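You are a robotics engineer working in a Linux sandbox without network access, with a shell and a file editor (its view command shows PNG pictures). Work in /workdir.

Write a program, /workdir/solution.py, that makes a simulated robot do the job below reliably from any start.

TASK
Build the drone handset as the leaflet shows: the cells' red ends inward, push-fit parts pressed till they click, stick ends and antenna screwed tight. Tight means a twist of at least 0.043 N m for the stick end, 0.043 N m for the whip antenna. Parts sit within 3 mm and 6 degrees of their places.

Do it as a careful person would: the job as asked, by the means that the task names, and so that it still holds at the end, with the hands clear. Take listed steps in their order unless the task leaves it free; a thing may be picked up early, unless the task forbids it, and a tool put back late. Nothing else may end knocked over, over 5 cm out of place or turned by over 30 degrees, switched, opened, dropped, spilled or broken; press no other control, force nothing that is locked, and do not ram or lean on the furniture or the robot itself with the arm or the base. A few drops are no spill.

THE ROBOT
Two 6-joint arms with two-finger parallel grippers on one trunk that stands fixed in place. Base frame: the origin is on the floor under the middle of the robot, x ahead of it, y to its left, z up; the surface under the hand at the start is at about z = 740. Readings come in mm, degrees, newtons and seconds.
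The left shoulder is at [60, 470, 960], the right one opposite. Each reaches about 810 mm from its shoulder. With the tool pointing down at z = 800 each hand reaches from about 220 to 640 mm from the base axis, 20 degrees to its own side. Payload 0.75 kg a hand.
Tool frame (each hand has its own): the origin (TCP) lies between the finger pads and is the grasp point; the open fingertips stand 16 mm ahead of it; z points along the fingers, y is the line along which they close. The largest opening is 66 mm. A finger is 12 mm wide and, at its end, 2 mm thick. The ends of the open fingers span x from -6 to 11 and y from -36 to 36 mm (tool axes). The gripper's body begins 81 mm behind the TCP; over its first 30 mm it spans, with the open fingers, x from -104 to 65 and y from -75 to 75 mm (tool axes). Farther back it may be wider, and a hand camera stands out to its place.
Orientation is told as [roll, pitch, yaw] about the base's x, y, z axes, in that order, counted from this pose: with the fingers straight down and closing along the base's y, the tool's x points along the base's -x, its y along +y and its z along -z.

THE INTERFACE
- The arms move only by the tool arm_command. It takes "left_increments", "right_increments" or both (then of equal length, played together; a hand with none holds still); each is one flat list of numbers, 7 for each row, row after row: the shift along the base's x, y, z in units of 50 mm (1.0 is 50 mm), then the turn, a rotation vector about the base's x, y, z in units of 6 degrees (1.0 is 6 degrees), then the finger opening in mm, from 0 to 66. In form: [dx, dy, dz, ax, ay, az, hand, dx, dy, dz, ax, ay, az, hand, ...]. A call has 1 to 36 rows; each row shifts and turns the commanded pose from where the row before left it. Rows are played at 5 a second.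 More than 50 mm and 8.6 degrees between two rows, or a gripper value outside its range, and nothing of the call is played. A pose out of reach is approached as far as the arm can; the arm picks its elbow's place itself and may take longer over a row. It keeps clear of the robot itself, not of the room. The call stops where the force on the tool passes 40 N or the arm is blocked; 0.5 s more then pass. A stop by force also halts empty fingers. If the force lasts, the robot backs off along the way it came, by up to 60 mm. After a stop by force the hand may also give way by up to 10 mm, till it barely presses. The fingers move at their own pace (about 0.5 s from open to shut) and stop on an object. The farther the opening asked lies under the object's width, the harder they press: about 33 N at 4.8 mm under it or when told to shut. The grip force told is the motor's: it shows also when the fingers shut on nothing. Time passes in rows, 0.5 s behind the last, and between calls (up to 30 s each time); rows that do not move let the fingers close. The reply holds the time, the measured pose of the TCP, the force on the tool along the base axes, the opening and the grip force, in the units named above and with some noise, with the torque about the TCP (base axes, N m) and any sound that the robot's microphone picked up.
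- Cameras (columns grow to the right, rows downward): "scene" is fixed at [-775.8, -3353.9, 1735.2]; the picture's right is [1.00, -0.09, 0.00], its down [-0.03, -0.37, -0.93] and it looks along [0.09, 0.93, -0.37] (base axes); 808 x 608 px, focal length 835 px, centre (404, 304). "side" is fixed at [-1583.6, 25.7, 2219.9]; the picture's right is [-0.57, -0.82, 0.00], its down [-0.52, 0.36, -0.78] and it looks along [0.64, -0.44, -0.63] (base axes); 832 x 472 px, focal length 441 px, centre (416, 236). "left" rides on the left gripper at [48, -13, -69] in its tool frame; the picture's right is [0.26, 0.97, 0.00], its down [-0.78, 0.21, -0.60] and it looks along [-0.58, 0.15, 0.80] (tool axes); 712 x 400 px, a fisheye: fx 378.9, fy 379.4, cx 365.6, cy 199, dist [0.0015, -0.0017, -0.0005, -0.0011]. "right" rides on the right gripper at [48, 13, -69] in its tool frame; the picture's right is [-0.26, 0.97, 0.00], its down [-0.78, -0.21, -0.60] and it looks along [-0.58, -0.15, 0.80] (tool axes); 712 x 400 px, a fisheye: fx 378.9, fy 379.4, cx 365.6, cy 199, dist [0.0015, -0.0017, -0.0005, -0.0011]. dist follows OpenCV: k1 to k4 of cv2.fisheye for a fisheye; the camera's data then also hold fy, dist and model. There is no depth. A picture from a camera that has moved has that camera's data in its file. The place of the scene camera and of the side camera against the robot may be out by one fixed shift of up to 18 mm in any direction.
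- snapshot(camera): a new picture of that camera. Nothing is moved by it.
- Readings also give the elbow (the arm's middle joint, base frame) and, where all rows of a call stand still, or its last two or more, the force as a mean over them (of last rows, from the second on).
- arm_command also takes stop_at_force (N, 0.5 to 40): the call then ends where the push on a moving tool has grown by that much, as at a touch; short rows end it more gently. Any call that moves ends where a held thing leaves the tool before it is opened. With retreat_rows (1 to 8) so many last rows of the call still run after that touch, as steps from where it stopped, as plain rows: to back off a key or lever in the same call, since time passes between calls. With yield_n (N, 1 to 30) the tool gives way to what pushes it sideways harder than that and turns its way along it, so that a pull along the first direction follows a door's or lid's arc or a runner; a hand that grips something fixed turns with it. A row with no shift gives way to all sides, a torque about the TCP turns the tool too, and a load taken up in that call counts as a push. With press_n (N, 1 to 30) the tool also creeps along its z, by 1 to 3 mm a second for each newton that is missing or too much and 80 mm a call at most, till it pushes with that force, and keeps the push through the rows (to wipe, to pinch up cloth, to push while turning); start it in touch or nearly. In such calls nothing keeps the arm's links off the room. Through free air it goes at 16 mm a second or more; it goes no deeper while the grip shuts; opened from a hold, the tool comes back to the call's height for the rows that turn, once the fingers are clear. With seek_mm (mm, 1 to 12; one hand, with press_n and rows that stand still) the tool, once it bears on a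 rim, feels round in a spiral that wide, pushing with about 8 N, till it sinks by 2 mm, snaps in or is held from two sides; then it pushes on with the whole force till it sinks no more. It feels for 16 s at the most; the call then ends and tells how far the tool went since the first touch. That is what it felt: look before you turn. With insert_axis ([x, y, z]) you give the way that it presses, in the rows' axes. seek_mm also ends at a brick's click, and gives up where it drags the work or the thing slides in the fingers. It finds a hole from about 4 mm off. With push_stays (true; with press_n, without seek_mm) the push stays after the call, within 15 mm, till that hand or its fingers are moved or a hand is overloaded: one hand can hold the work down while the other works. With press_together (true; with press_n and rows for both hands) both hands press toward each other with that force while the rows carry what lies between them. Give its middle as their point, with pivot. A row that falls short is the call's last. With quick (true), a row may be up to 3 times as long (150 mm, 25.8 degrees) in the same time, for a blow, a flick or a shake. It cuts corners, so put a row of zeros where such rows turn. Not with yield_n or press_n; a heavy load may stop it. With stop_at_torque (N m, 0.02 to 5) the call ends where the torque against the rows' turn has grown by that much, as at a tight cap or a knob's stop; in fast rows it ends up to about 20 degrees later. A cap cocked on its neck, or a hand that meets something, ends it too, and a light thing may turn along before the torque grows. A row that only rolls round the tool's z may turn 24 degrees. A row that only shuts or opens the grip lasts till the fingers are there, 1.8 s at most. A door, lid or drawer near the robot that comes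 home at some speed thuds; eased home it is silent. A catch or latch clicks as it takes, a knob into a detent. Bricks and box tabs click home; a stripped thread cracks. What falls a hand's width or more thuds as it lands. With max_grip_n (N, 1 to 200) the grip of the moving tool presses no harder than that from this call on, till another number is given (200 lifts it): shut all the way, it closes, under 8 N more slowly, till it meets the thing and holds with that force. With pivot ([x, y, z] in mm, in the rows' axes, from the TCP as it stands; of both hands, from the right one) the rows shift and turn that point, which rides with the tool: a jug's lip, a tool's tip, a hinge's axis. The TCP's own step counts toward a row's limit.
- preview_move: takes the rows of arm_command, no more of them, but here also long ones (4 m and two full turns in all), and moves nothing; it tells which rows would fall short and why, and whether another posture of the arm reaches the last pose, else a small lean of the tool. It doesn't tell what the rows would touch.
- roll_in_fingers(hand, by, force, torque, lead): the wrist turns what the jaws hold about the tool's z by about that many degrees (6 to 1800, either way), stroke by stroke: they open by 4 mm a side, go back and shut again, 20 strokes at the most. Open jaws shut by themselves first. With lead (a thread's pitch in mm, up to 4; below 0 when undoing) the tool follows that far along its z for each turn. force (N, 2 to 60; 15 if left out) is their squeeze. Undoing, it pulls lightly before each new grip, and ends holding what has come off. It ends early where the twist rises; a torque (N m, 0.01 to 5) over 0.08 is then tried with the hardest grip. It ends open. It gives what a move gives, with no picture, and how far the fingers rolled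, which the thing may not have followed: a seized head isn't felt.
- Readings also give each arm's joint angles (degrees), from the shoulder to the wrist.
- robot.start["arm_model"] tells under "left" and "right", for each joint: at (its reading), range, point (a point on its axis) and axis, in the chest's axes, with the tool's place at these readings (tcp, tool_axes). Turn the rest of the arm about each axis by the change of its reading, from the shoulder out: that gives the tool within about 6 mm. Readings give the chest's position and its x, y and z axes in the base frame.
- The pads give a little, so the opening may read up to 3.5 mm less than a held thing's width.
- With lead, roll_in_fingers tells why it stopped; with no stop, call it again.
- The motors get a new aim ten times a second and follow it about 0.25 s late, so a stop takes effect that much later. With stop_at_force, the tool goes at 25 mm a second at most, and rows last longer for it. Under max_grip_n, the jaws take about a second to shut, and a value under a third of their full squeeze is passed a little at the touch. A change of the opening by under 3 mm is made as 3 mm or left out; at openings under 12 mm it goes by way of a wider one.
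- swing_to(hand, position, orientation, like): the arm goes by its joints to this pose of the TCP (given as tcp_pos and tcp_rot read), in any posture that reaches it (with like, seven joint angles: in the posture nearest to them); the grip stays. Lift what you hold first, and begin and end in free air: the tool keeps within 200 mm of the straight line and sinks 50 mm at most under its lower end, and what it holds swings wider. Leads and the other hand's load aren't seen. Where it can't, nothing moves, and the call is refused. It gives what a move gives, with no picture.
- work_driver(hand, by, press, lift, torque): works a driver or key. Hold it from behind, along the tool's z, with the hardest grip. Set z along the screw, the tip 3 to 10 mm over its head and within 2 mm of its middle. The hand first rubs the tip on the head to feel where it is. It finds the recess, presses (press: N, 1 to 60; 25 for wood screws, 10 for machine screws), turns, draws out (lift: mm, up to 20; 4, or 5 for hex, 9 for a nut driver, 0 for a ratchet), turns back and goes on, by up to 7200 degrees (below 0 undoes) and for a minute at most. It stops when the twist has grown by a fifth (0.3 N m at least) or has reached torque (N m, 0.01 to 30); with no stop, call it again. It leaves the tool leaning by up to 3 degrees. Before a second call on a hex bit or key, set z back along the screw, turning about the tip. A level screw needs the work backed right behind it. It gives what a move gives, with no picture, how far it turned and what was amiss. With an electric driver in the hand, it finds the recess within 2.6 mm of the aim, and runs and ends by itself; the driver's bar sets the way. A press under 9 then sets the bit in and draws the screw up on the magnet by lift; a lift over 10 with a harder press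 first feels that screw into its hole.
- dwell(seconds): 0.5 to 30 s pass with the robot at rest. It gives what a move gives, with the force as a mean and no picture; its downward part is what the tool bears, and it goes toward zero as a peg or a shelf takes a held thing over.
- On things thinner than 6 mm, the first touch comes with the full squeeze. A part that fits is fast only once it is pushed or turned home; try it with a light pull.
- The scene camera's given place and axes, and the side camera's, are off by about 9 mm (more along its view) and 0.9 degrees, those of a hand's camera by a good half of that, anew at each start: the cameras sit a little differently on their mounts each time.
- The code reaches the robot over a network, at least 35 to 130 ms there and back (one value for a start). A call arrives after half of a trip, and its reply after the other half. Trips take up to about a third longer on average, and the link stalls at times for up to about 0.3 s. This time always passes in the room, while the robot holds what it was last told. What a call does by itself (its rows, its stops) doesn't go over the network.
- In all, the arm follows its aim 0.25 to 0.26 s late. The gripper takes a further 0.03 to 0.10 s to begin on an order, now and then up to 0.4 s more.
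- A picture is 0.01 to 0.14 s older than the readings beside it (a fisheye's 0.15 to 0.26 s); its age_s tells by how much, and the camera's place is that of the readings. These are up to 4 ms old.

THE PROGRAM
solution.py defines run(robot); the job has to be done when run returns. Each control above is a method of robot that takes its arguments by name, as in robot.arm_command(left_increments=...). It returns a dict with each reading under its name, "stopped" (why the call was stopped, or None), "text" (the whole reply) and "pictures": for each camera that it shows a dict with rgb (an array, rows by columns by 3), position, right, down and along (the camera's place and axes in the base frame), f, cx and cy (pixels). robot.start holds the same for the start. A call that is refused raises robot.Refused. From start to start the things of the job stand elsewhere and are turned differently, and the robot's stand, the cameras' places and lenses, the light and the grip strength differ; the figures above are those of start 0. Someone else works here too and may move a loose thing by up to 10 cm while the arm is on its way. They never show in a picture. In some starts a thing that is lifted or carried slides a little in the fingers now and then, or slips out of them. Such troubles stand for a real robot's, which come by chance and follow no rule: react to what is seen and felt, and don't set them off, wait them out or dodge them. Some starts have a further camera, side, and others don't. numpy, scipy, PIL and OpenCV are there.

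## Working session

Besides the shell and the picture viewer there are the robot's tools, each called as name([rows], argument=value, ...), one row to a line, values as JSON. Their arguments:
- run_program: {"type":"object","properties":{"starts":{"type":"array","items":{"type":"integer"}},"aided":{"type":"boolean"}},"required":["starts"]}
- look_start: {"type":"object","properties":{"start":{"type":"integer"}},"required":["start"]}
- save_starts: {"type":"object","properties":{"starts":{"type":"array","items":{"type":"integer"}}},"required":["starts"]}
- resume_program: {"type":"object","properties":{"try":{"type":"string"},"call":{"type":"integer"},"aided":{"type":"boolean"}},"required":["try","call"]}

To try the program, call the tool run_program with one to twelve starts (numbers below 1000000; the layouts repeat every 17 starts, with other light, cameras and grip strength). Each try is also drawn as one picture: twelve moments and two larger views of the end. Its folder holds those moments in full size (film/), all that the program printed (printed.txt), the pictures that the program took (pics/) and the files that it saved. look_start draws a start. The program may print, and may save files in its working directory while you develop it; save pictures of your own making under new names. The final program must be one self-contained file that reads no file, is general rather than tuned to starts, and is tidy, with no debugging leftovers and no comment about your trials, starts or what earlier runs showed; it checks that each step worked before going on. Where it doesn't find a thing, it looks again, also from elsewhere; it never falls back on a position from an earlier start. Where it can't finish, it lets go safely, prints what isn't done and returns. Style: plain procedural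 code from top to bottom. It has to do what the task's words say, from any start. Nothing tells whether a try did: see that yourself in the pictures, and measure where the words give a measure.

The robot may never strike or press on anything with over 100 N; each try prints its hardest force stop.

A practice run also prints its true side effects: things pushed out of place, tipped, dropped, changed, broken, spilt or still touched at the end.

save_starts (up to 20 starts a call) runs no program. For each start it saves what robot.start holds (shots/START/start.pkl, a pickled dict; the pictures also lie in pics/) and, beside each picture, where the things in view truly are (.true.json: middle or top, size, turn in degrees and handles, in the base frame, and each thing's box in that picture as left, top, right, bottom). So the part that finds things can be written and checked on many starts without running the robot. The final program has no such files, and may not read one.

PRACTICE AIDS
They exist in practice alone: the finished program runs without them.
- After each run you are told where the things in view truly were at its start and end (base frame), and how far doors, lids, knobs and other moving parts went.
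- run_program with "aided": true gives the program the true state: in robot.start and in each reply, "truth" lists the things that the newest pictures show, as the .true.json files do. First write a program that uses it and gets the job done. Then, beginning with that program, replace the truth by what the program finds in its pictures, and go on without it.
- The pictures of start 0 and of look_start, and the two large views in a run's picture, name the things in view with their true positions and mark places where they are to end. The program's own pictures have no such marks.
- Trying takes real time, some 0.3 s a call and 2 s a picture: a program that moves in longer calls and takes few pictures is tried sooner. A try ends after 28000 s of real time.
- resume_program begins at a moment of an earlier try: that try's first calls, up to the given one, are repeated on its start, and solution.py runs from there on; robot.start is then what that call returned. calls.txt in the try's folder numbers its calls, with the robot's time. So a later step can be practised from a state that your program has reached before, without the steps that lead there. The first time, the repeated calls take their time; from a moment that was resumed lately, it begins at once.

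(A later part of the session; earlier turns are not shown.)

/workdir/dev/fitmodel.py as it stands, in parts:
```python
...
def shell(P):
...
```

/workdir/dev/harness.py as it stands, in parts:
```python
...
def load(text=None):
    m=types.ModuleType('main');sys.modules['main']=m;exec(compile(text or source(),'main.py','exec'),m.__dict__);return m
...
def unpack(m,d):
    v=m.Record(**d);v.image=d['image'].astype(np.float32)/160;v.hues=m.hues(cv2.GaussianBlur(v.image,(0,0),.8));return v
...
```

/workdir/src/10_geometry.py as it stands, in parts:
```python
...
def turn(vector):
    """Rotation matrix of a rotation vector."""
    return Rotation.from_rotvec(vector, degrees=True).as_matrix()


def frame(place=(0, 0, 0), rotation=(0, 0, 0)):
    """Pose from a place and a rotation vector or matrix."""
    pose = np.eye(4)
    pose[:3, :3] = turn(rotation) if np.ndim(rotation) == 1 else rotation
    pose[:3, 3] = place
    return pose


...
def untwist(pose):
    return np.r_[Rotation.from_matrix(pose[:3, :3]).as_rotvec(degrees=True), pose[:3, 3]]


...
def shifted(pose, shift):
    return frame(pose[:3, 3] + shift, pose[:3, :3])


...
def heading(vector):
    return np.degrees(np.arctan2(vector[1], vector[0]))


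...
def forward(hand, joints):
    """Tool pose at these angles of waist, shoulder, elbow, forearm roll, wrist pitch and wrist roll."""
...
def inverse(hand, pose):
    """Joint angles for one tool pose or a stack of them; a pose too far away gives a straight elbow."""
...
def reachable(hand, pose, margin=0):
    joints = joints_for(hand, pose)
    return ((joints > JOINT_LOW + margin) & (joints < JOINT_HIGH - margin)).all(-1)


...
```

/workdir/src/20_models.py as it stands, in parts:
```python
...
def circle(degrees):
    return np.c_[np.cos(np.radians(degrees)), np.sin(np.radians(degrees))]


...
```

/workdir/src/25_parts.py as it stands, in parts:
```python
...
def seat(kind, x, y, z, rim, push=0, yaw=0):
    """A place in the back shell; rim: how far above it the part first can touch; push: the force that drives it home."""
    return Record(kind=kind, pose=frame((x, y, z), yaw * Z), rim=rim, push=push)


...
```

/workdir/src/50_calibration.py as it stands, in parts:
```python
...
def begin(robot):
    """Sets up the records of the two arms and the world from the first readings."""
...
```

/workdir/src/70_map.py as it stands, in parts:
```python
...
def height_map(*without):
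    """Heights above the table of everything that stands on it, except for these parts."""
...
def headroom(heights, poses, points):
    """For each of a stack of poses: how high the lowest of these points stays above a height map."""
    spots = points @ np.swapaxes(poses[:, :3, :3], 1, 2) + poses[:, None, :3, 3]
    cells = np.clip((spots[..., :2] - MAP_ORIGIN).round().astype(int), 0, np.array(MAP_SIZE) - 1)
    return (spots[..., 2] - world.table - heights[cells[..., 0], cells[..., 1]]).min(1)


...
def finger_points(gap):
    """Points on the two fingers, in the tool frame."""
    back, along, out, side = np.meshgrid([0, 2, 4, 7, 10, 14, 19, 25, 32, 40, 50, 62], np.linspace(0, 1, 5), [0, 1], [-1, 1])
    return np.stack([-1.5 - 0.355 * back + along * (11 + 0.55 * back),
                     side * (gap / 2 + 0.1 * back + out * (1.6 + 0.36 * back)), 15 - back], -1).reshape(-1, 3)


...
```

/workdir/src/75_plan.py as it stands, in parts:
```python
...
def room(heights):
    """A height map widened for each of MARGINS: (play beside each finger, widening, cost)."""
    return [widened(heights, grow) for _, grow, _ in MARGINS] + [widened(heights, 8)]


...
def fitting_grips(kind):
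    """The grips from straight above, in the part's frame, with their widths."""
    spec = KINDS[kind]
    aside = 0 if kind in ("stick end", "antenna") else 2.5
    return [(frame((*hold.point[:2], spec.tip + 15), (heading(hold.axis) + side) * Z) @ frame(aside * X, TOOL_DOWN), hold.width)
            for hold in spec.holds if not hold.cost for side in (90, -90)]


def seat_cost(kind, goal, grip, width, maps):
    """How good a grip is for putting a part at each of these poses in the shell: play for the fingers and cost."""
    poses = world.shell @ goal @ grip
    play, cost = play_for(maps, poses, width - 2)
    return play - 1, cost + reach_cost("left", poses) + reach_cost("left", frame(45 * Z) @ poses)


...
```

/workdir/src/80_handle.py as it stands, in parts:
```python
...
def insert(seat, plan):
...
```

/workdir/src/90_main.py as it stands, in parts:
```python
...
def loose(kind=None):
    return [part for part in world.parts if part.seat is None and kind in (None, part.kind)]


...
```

View /tmp/m.jpg

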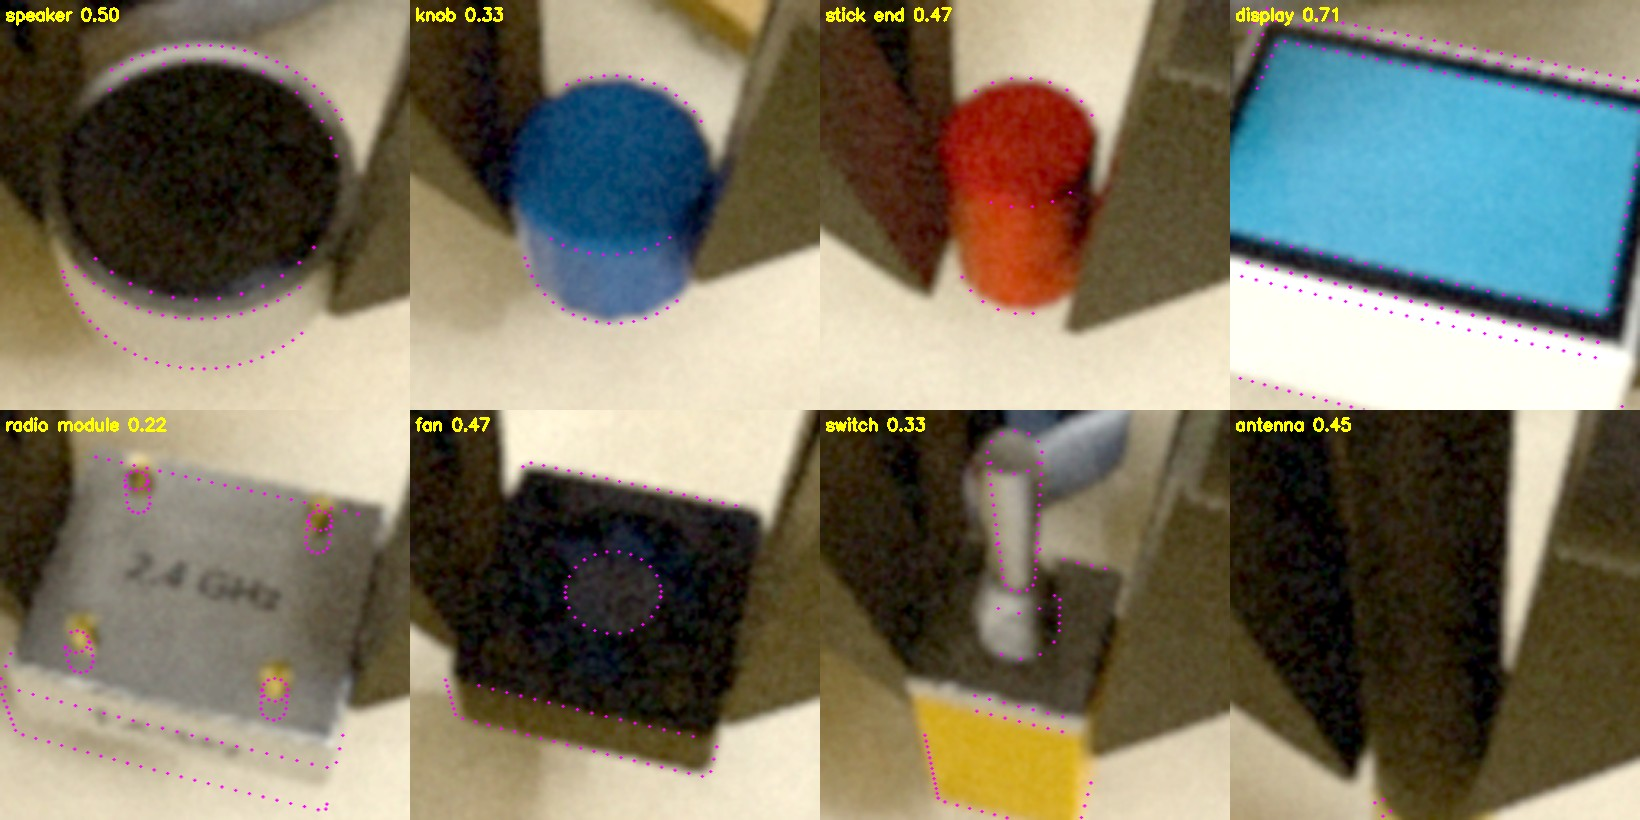

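```bash
cd /workdir && cat > solution.py <<'E'
import sys;sys.path.insert(0,'/workdir/dev')
from harness import *
def run(robot):
    m=load();globals().update({k:v for k,v in vars(m).items() if not k.startswith('__')});begin(robot)
    rng=np.random.default_rng(int(robot.start['left_tcp_pos'][0]*10));out=[]
    while len(out)<420:
        hand=HANDS[len(out)%2]
        pose=frame((rng.uniform(260,460),SIDE[hand]*rng.uniform(-200,620),rng.uniform(750,900) if rng.random()<.4 else 758),turn(rng.uniform(-180,180)*Z)@TOOL_DOWN@turn(rng.uniform(-58,42)*Y))
        w=pose[:3,3]-WRIST*pose[:3,2]
        if not reachable(hand,pose) or w[0]>260: continue
        a=forward(hand,arms[hand].joints);qs=np.linspace(arms[hand].joints,inverse(hand,shifted(pose,[60,0,120])),7);P=[forward(hand,q) for q in qs]+[shifted(pose,[30,0,60]),pose]
        rows=[float(v) for p,q in zip(P,P[1:]) for v in (*(q-p)[:3,3]/50,*untwist(q@inv(p))[:3]/6,66)]
        try: t=robot.preview_move(**{hand+'_increments':rows})['text']
        except robot.Refused as e: t='REFUSED '+str(e)
        out.append((hand,pose,t))
    pickle.dump(out,open('prev.pkl','wb'))
E
```

```text
(no output)
```

run_program(starts=[7], aided=true)

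```text
start 7: the program ran to its end; ended at 24 s after 420 calls; force stops 0; side effects: none; picture: runs/028_start7/film.png
truly, at the start (base frame, mm): main board middle [394.0, 436.0, 746.0], turned -144.0 degrees; round speaker middle [273.0, -37.0, 745.0], turned 30.0 degrees; round cell middle [320.0, 149.0, 749.0], turned -119.0 degrees; stick gimbal middle [317.0, 53.0, 763.0], turned -159.0 degrees; round cell middle [403.0, -203.0, 749.0], turned -37.0 degrees; stick gimbal middle [346.0, 259.0, 763.0], turned 135.0 degrees; radio module middle [325.0, -197.0, 747.0], turned 167.0 degrees; cooling fan middle [363.0, -24.0, 744.0], turned -95.0 degrees; display middle [435.0, -285.0, 750.0], turned 35.0 degrees; stick end middle [655.0, 151.0, 746.0], turned -162.0 degrees; trim knob middle [745.0, -260.0, 747.0], turned 111.0 degrees; stick end middle [622.0, -61.0, 746.0], turned 104.0 degrees; trim knob middle [324.0, -46.0, 747.0], turned 142.0 degrees; toggle switch middle [316.0, -290.0, 747.0], turned -22.0 degrees; toggle switch middle [551.0, -131.0, 749.0], turned 137.0 degrees; toggle switch middle [543.0, -161.0, 749.0], turned -180.0 degrees
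truly, at the end (base frame, mm): main board middle [394.0, 436.0, 746.0], turned -144.0 degrees; round speaker middle [273.0, -37.0, 745.0], turned 30.0 degrees; round cell middle [320.0, 149.0, 749.0], turned -119.0 degrees; stick gimbal middle [317.0, 53.0, 763.0], turned -159.0 degrees; round cell middle [403.0, -203.0, 749.0], turned -37.0 degrees; stick gimbal middle [346.0, 259.0, 763.0], turned 135.0 degrees; radio module middle [325.0, -197.0, 747.0], turned 167.0 degrees; cooling fan middle [363.0, -24.0, 744.0], turned -95.0 degrees; display middle [435.0, -285.0, 750.0], turned 35.0 degrees; stick end middle [655.0, 151.0, 746.0], turned -162.0 degrees; trim knob middle [745.0, -260.0, 747.0], turned 111.0 degrees; stick end middle [622.0, -61.0, 746.0], turned 104.0 degrees; trim knob middle [324.0, -46.0, 747.0], turned 142.0 degrees; toggle switch middle [316.0, -290.0, 747.0], turned -22.0 degrees; toggle switch middle [551.0, -131.0, 749.0], turned 137.0 degrees; toggle switch middle [543.0, -161.0, 749.0], turned -180.0 degrees
```

```bash
cd /workdir && python3 - <<'E'
import sys;sys.path.insert(0,'dev')
from harness import *
import collections
m=load();O=pickle.load(open(glob.glob('runs/028*/prev.pkl')[0],'rb'))
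c=collections.Counter(re.sub(r'[-\d.]+','#',t)[:200].replace('right','left') for h,p,t in O)
for k,v in c.most_common(6): print(v,k)
im=np.full((900,1400,3),255,np.uint8)
for h,p,t in O:
    w=p[:3,3]-199.8*p[:3,2];bad="body" in t;y=w[1]*m.SIDE[h]
    col=(0,0,255) if bad else (0,160,0)
    cv2.circle(im,(int(1.4*(y+300)),int(30+2*(w[0]-60))),3 if h=='left' else 5,col,-1 if bad else 1)
    cv2.circle(im,(int(4*(w[0]-60)),int(890-1.6*(w[2]-850))),4,col,-1 if y<150 else 1)
for x in (100,150,200,250): cv2.putText(im,str(x),(0,30+2*(x-60)),0,.5,(0,0,0));cv2.putText(im,str(x),(4*(x-60),898),0,.5,(0,0,0))
for y in range(-200,700,100): cv2.putText(im,str(y),(int(1.4*(y+300)),12),0,.5,(0,0,0))
for z in range(900,1101,50): cv2.putText(im,str(z),(0,int(890-1.6*(z-850))),0,.5,(0,0,0))
cv2.imwrite('/tmp/m.jpg',im)
E
```

```text
314 every row is in reach
36 left hand would fall short: row # (row #: the arm would meet the robot's body; short by # mm and # degrees; no clear posture reaches the last pose from here; it does with the tool turned by [#, #, #] 
28 left hand would fall short: row # (row #: the arm would meet the robot's body; short by # mm and # degrees; no clear posture reaches the last pose from here; it does with the tool turned by [#, #, #]
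10 left hand would fall short: row #, # (row #: the arm would meet the other arm; short by # mm and # degrees; another posture of the arm reaches the last pose)
7 left hand would fall short: row #, #, #, # (row #: the arm would meet the other arm; short by # mm and # degrees; another posture of the arm reaches the last pose)
7 left hand would fall short: row #, #, # (row #: the arm would meet the other arm; short by # mm and # degrees; another posture of the arm reaches the last pose)
```

View /tmp/m.jpg

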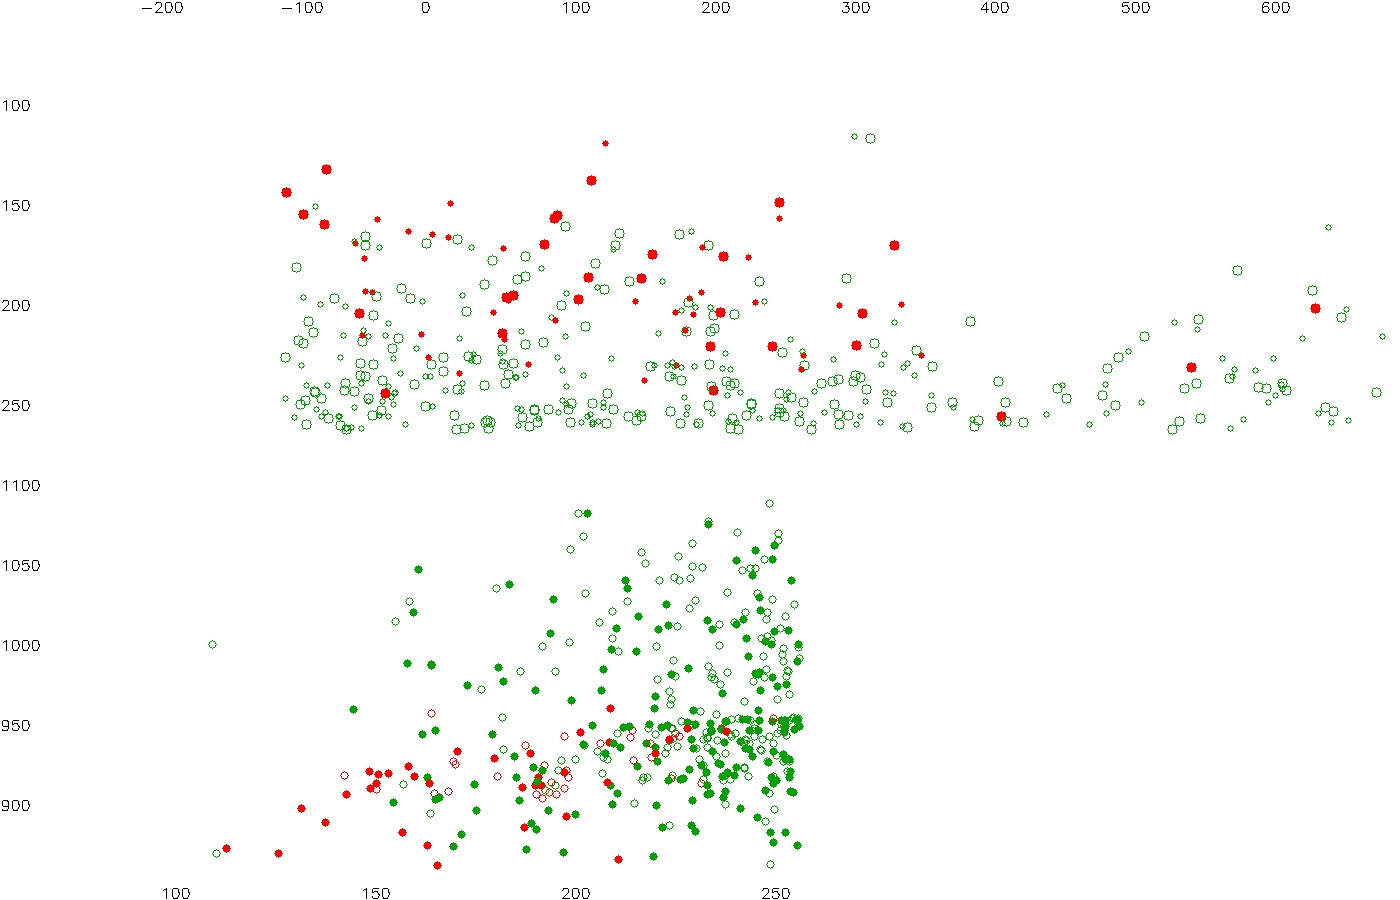

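```bash
cd /workdir && python3 - <<'E'
import sys;sys.path.insert(0,'dev')
from harness import *
import itertools
m=load();O=[o for o in pickle.load(open(glob.glob('runs/028*/prev.pkl')[0],'rb')) if 'other arm' not in o[2]]
P=np.array([o[1] for o in O]);bad=np.array(['body' in o[2] for o in O])
best=[]
for back,side,wr in itertools.product((-100,-115,-130,-150),(-81,-100),(25,35,45)):
    pts=np.array([(-104,y,z) for y in(-25,25) for z in (-90,back)]+[(x,y,z) for x in(-35,35) for y in(-75,75) for z in(-63,side)]+[(65,y,z) for y in (-25,25) for z in(-75,-110)]+[(x,y,-200) for x in(-wr,wr) for y in (-wr,wr)],float)
    S=pts@np.swapaxes(P[:,:3,:3],1,2)+P[:,None,:3,3]
    for xf in range(120,260,5):
        for zt in range(780,940,5):
            c=np.maximum(S[...,0]-xf,S[...,2]-zt).min(1)
            best.append((((c<0)!=bad).sum(),((c>0)&bad).sum(),back,side,wr,xf,zt))
best.sort();print(best[:8])
_,_,back,side,wr,xf,zt=best[0]
pts=np.array([(-104,y,z) for y in(-25,25) for z in (-90,back)]+[(x,y,z) for x in(-35,35) for y in(-75,75) for z in(-63,side)]+[(65,y,z) for y in (-25,25) for z in(-75,-110)]+[(x,y,-200) for x in(-wr,wr) for y in (-wr,wr)],float)
S=pts@np.swapaxes(P[:,:3,:3],1,2)+P[:,None,:3,3];C=np.maximum(S[...,0]-xf,S[...,2]-zt);c=C.min(1)
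for k in np.nonzero((c<0)!=bad)[0]: print(O[k][0],bad[k],c[k].round(),pts[C[k].argmin()],S[k,C[k].argmin()].round(),P[k,:3,3].round(),re.findall(r'short by [\d.]+',O[k][2]))
E
```

```text
[(np.int64(14), np.int64(7), -130, -100, 25, 170, 820), (np.int64(14), np.int64(7), -130, -100, 35, 170, 820), (np.int64(14), np.int64(7), -130, -100, 45, 170, 820), (np.int64(15), np.int64(8), -115, -100, 25, 170, 820), (np.int64(15), np.int64(8), -115, -100, 35, 170, 820), (np.int64(15), np.int64(8), -115, -100, 45, 170, 820), (np.int64(18), np.int64(8), -130, -81, 25, 170, 820), (np.int64(18), np.int64(8), -130, -81, 35, 170, 820)]
right False -9.0 [  65.   25. -110.] [161. -76. 795.] [284. -53. 758.] []
left True 1.0 [  35.   75. -100.] [170. 220. 821.] [262. 299. 775.] ['short by 7.0']
left False -9.0 [-104.  -25.  -90.] [156. 668. 811.] [276. 617. 758.] []
right True 21.0 [-104.  -25.  -90.] [ 157. -440.  841.] [ 265. -409.  758.] ['short by 17.0']
right False -6.0 [  65.   25. -110.] [164.  20. 809.] [283.   6. 758.] []
left False -11.0 [-104.   25. -130.] [145. 661. 809.] [298. 613. 758.] []
left True 26.0 [  65.  -25. -110.] [196. -75. 772.] [325. -66. 758.] ['short by 4.0']
right True 8.0 [ 65. -25. -75.] [ 178. -385.  826.] [ 266. -437.  817.] ['short by 7.0']
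right False -32.0 [  65.  -25. -110.] [ 138. -359.  768.] [ 265. -384.  758.] ['short by 56.0']
right True 3.0 [-104.  -25.  -90.] [173.  47. 814.] [300.  28. 758.] ['short by 9.0']
left True 25.0 [  25.  -25. -200.] [167.  32. 845.] [323. 129. 758.] ['short by 12.0']
right True 1.0 [ 35.  75. -63.] [171. -38. 796.] [264. -65. 758.] ['short by 7.0']
left False -13.0 [  65.  -25. -110.] [157. 169. 805.] [277. 156. 758.] []
left False -1.0 [-104.   25.  -90.] [149.  48. 819.] [270.  15. 758.] []
```

```bash
cd /workdir && cat > dev/cp.py <<'E'
import sys;sys.path.insert(0,'/workdir/dev')
from harness import *
m=load();globals().update({k:v for k,v in vars(m).items() if not k.startswith('__')})
def cp(name):
    run,name=name.split('/');d=pickle.load(open(f'/workdir/runs/{run}/cp_{name}.pkl','rb'));vars(world).update(d['world']);arms.update(d['arms'])
    vars(world).setdefault('failures',[])
def get(run,n):
    d=pickle.load(open(f'runs/{run}/views/{n:04d}.pkl','rb'));arms.update(d['arms']);world.table=d['table'];world.shell=d['shell'];return unpack(m,d['view']),d
E
python3 - <<'E'
import sys;sys.path.insert(0,'dev')
from cp import *
for name in ('done3','done5'):
  cp('027_start7/'+name);seat=SEATS[6];part=loose('speaker')[0];maps=room(height_map(part))
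  for grip,w in fitting_grips('speaker')[:1]:
    goals=np.array([seat.pose@frame(rotation=y*Z) for y in range(0,360,15)]);P=world.shell@goals@grip
    print(name,[int(round(heading((g@grip)[:3,1]))) for g in goals]);print(headroom(maps[3],P,finger_points(28)).round(0));print(seat_cost('speaker',goals,grip,w,maps)[1].round(0))
E
```

```text
done3 [180, -165, -150, -135, -120, -105, -90, -75, -60, -45, -30, -15, 0, 15, 30, 45, 60, 75, 90, 105, 120, 135, 150, 165]
[ -9. -11. -11.  -9.  -4.  -4.  -2.  -2.  -2.  -7. -13. -11.  -9. -11. -13.  -6.  -2.  -2.  -2.  -4.  -4.  -9. -13. -11.]
[inf inf inf inf inf inf inf inf inf inf inf inf inf inf inf inf inf inf inf inf inf inf inf inf]
done5 [180, -165, -150, -135, -120, -105, -90, -75, -60, -45, -30, -15, 0, 15, 30, 45, 60, 75, 90, 105, 120, 135, 150, 165]
[-12. -13. -13. -10.  -6.  -5.  -2.  -4.  -5.  -7. -13. -14. -12. -12. -12.  -7.  -5.  -5.  -2.  -6.  -5. -12. -11. -11.]
[inf inf inf inf inf inf inf inf inf inf inf inf inf inf inf inf inf inf inf inf inf inf inf inf]
```

```bash
cd /workdir && ls && wc -l src/*.py dev/harness.py && cat go && cat dev/harness.py
```

```text
dev
go
mont
pics
runs
shots
solution.py
src
start0
tr
ts
up.py
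v
  152 src/10_geometry.py
  171 src/20_models.py
   71 src/25_parts.py
  208 src/30_vision.py
  148 src/40_motion.py
  103 src/50_calibration.py
   64 src/60_survey.py
  172 src/65_detect.py
   84 src/70_map.py
  203 src/75_plan.py
  223 src/80_handle.py
   82 src/85_shell.py
   99 src/90_main.py
  116 dev/harness.py
 1896 total
#!/bin/bash
# usage: go [resume] [upto]
r=None; [ -n "$1" ] && [ "$1" != "-" ] && r="'$1'"
cat > /workdir/solution.py <<F
import sys;sys.path.insert(0,'/workdir/dev')
from harness import *
def run(robot): drive(robot,$r,${2:-19})
F
[ "$r" != None ] && grep -h "CHECKPOINT ${1#*/}\$" /workdir/runs/${1%/*}/trace.txt | tail -1
cd /workdir && python3 -c "
import sys;sys.path.insert(0,'dev')
from harness import *
load()" && python3 -m pyflakes --version >/dev/null 2>&1
true
import os;os.environ["OMP_NUM_THREADS"]="1";os.environ["OPENBLAS_NUM_THREADS"]="1"
import sys,glob,pickle,time,types,traceback,re
import numpy as np,cv2
cv2.setNumThreads(1)
np.set_printoptions(precision=2,suppress=True,linewidth=200)
def source(): return ''.join(open(f).read() for f in sorted(glob.glob('/workdir/src/*.py')))
def load(text=None):
    m=types.ModuleType('main');sys.modules['main']=m;exec(compile(text or source(),'main.py','exec'),m.__dict__);return m
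class Spy:
    def __init__(s,robot,n=0):
        s.robot=robot;s.start=robot.start;s.Refused=robot.Refused;s.n=n;s.f=open('trace.txt','w',buffering=1);s.truth={};s.spent={};s.log=[];s.t0=time.time();s.note(robot.start);s.last=robot.start
    def note(s,r):
        if r.get('truth'): s.truth=r['truth']
    def say(s,*a): print(f'[{s.n}]',*a,file=s.f)
    def __getattr__(s,name):
        def call(**kw):
            t=time.time();r=getattr(s.robot,name)(**kw);s.spent[name]=s.spent.get(name,0)+time.time()-t;s.n+=1;s.note(r)
            if name=='snapshot': s.rgb=r['pictures'][kw['camera']]['rgb'];return r
            s.log.append((s.n,name,kw,{k:v for k,v in r.items() if k not in('pictures','truth')}))
            s.last=r;h=kw.get('hand') or ('right' if 'right_increments' in kw else 'left')
            extra=[l for l in r['text'].split('\n') if not re.match(r'(time|left_|right_|chest|left joints|right joints)',l)]
            rows=len(kw.get(h+'_increments',[]))//7
            s.say(' ',name[:4],h[0],rows,{k:v for k,v in kw.items() if 'incr' not in k and k!='hand'} or '',r[h+'_tcp_pos'],r[h+'_tcp_rot'],'F',r.get(h+'_mean force',r[h+'_ft_force']),'g',r[h+'_finger_gap'],r[h+'_grip_force'],'t',r['time'],r['stopped'] or '',' / '.join(extra))
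            return r
        return call
def overlay(m,view,model,pose,name,label='',crop=True,im=None,**scene):
    e=m.outline(view,model,pose,**scene);s=2
    if im is None: im=cv2.resize((255*np.clip(view.image[...,::-1],0,1)**.8).astype(np.uint8),None,fx=s,fy=s,interpolation=cv2.INTER_CUBIC)
    if len(e.points):
        u=(m.project(m.apply(pose,e.points))+.5)*s-.5
        for p,n in zip(u,e.across):
            t=np.array([n[1],-n[0]])*.7;cv2.line(im,tuple(((p-t)*16).astype(int)),tuple(((p+t)*16).astype(int)),(255,0,255),1,cv2.LINE_AA,4)
    if name is None: return im
    im=im[::-1,::-1].copy();cv2.putText(im,label,(5,20),0,.7,(0,255,255),2);cv2.imwrite(name,im,[1,88])
def pack(v):
    d=dict(vars(v));d.pop('hues',None);d['image']=(np.clip(v.image,0,1.59)*160).round().astype(np.uint8);return d
def unpack(m,d):
    v=m.Record(**d);v.image=d['image'].astype(np.float32)/160;v.hues=m.hues(cv2.GaussianBlur(v.image,(0,0),.8));return v
def instrument(m,spy,keep=True):
    os.makedirs('views',exist_ok=True);take=m.take_view
    def take_view(hand):
        v=take(hand);v.n=spy.n
        if keep: pickle.dump(dict(view=pack(v),arms=m.arms,table=m.world.table,shell=getattr(m.world,'shell',None),truth=spy.truth),open(f'views/{spy.n:04d}.pkl','wb'))
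        return v
    m.take_view=take_view
def checkpoint(m,spy,name):
    w={k:v for k,v in vars(m.world).items() if k not in('robot','reading')}
    pickle.dump(dict(n=spy.n,world=w,arms=m.arms),open(f'cp_{name}.pkl','wb'));spy.say('CHECKPOINT',name)
def restore(m,robot,path):
    d=pickle.load(open(path,'rb'));spy=Spy(robot,d['n']);vars(m.world).update(d['world']);m.arms.update(d['arms']);m.world.robot=spy;m.note(robot.start)
    for a in m.arms.values(): a.holding=getattr(a,'holding',None)
    for k,v in dict(clutter=None,parts=[],reserved=[],rounds=0).items(): vars(m.world).setdefault(k,v)
    return spy
def extra(m,spy,path):
    m.m=m;m.spy=spy;m.overlay=overlay;exec(compile(open(path).read(),path,'exec'),m.__dict__)
def plot(grid,name,w=370,h=240):
    rows=[]
    for row in grid:
        ims=[]
        for x,Ys in row:
            im=np.full((h,w,3),255,np.uint8);Ys=np.array(Ys,float).reshape(len(x),-1);lo,hi=Ys.min(),Ys.max()+1e-9;x=np.array(x,float)
            for y,c in zip(Ys.T,((0,0,220),(0,160,0),(220,0,0),(0,0,0))):
                p=np.c_[40+(x-x.min())/np.ptp(x)*(w-50),h-15-(y-lo)/(hi-lo)*(h-25)].astype(np.int32);cv2.polylines(im,[p],False,c,1,cv2.LINE_AA)
                for q in p: cv2.circle(im,tuple(q),2,c,-1)
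            for t,p in ((f'{hi:.2f}',(0,12)),(f'{lo:.2f}',(0,h-15)),(f'{x.min():.2f}',(40,h-2)),(f'{x.max():.2f}',(w-45,h-2))): cv2.putText(im,t,p,0,.4,(0,0,0))
            ims.append(im)
        rows.append(np.hstack(ims))
    cv2.imwrite(name,np.vstack(rows))
def debugging(m,spy):
    os.makedirs('dbg',exist_ok=True)
    def fmt(a): return np.round(a,1) if isinstance(a,np.ndarray) else round(a,2) if isinstance(a,float) else a
    def debug(tag,part,*a):
        if part is not None:
            view,found,*a=a;im=None
            if a and isinstance(a[0],tuple):
                (model,shell,hidden),*a=a;im=overlay(m,view,model,shell.in_camera,None,hidden=hidden);a=[shell.score,*a]
            overlay(m,view,m.MODELS[part.kind],found.in_camera,f'dbg/{spy.n:04d}_{tag}.jpg',f'{spy.n} {part.kind} {found.score:.2f}',im=im);a=[part.kind,found.score,*a]
        if tag=='views': pickle.dump([pack(v) for v in a[0]],open('survey.pkl','wb'));checkpoint(m,spy,'cal');return
        if tag=='checkpoint': m.world.plan=a[1];checkpoint(m,spy,f'{a[0]}{sum(p.seat is not None for p in m.world.parts)}');return
        if tag in('work','hand','close'): a=[*a,'TRUE',truth_of(m,spy,part)]
        spy.say('#',tag,*map(fmt,a))
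    m.debug=debug
def truth_of(m,spy,part):
    T=[t for t in (spy.truth or []) if t['name'].endswith(part.kind) and 'centre' in t]
    h=[h for h,a in m.arms.items() if a.holding is part];c=(m.tool_pose(h[0])@part.in_hand)[:3,3] if h else part.pose[:3,3]
    if not T: return ''
    t=min(T,key=lambda t:np.linalg.norm(np.array(t['centre'])-c));return ' '.join(str(int(v)) for v in (*t['centre'][:2],t['foot_top_z'][0],t['yaw'],t['tilt']))
def drive(robot,resume=None,upto=19,hook=None,skip=True):
    """resume: 'NNN_startS/name' of a checkpoint"""
    m=load();t0=time.time()
    if resume:
        run,name=resume.split('/');spy=restore(m,robot,f'/workdir/runs/{run}/cp_{name}.pkl')
    else: spy=Spy(robot);name='';m.begin(spy)
    instrument(m,spy);debugging(m,spy)
    if hook: hook(m,spy)
    try:
        if not name: m.get_ready()
        if name=='cal': m.take_stock([unpack(m,d) for d in pickle.load(open(f'/workdir/runs/{run}/survey.pkl','rb'))[:27]])
        if name in('','cal'):
            spy.say('# parts',[(p.kind,round(float(p.merit),2),p.flat) for p in m.world.parts if p.merit<.5 or not p.flat],'missing',[k for k in m.KINDS if m.missing(k)]);checkpoint(m,spy,'stock')
        if name in('','cal','stock'): m.unstack();m.bring_shell();checkpoint(m,spy,'shell')
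        first=sum(p.seat is not None for p in m.world.parts)
        for k in range(first,upto):
            spy.say('# SEAT',k,m.SEATS[k].kind,'real',round(time.time()-t0))
            try:
                if name.startswith('held') and k==first: m.insert(m.SEATS[k],m.world.plan)
                else: m.fill(m.SEATS[k])
            except m.Trouble as e:
                if not skip: raise
                spy.say('# SKIPPED',e);print('SKIPPED',e)
            checkpoint(m,spy,f'done{k}')
        if hasattr(m,'finish') and upto==19: m.finish()
    except Exception as e:
        spy.say('# END',repr(e));spy.say(traceback.format_exc()[-900:]);print('END',repr(e))
    pickle.dump(spy.log,open('log.pkl','wb'))
    print({k:round(v) for k,v in spy.spent.items()},'calls',spy.n,'sim',spy.last['time'],'real',round(time.time()-t0),'fitted',sum(p.seat is not None for p in m.world.parts))
```

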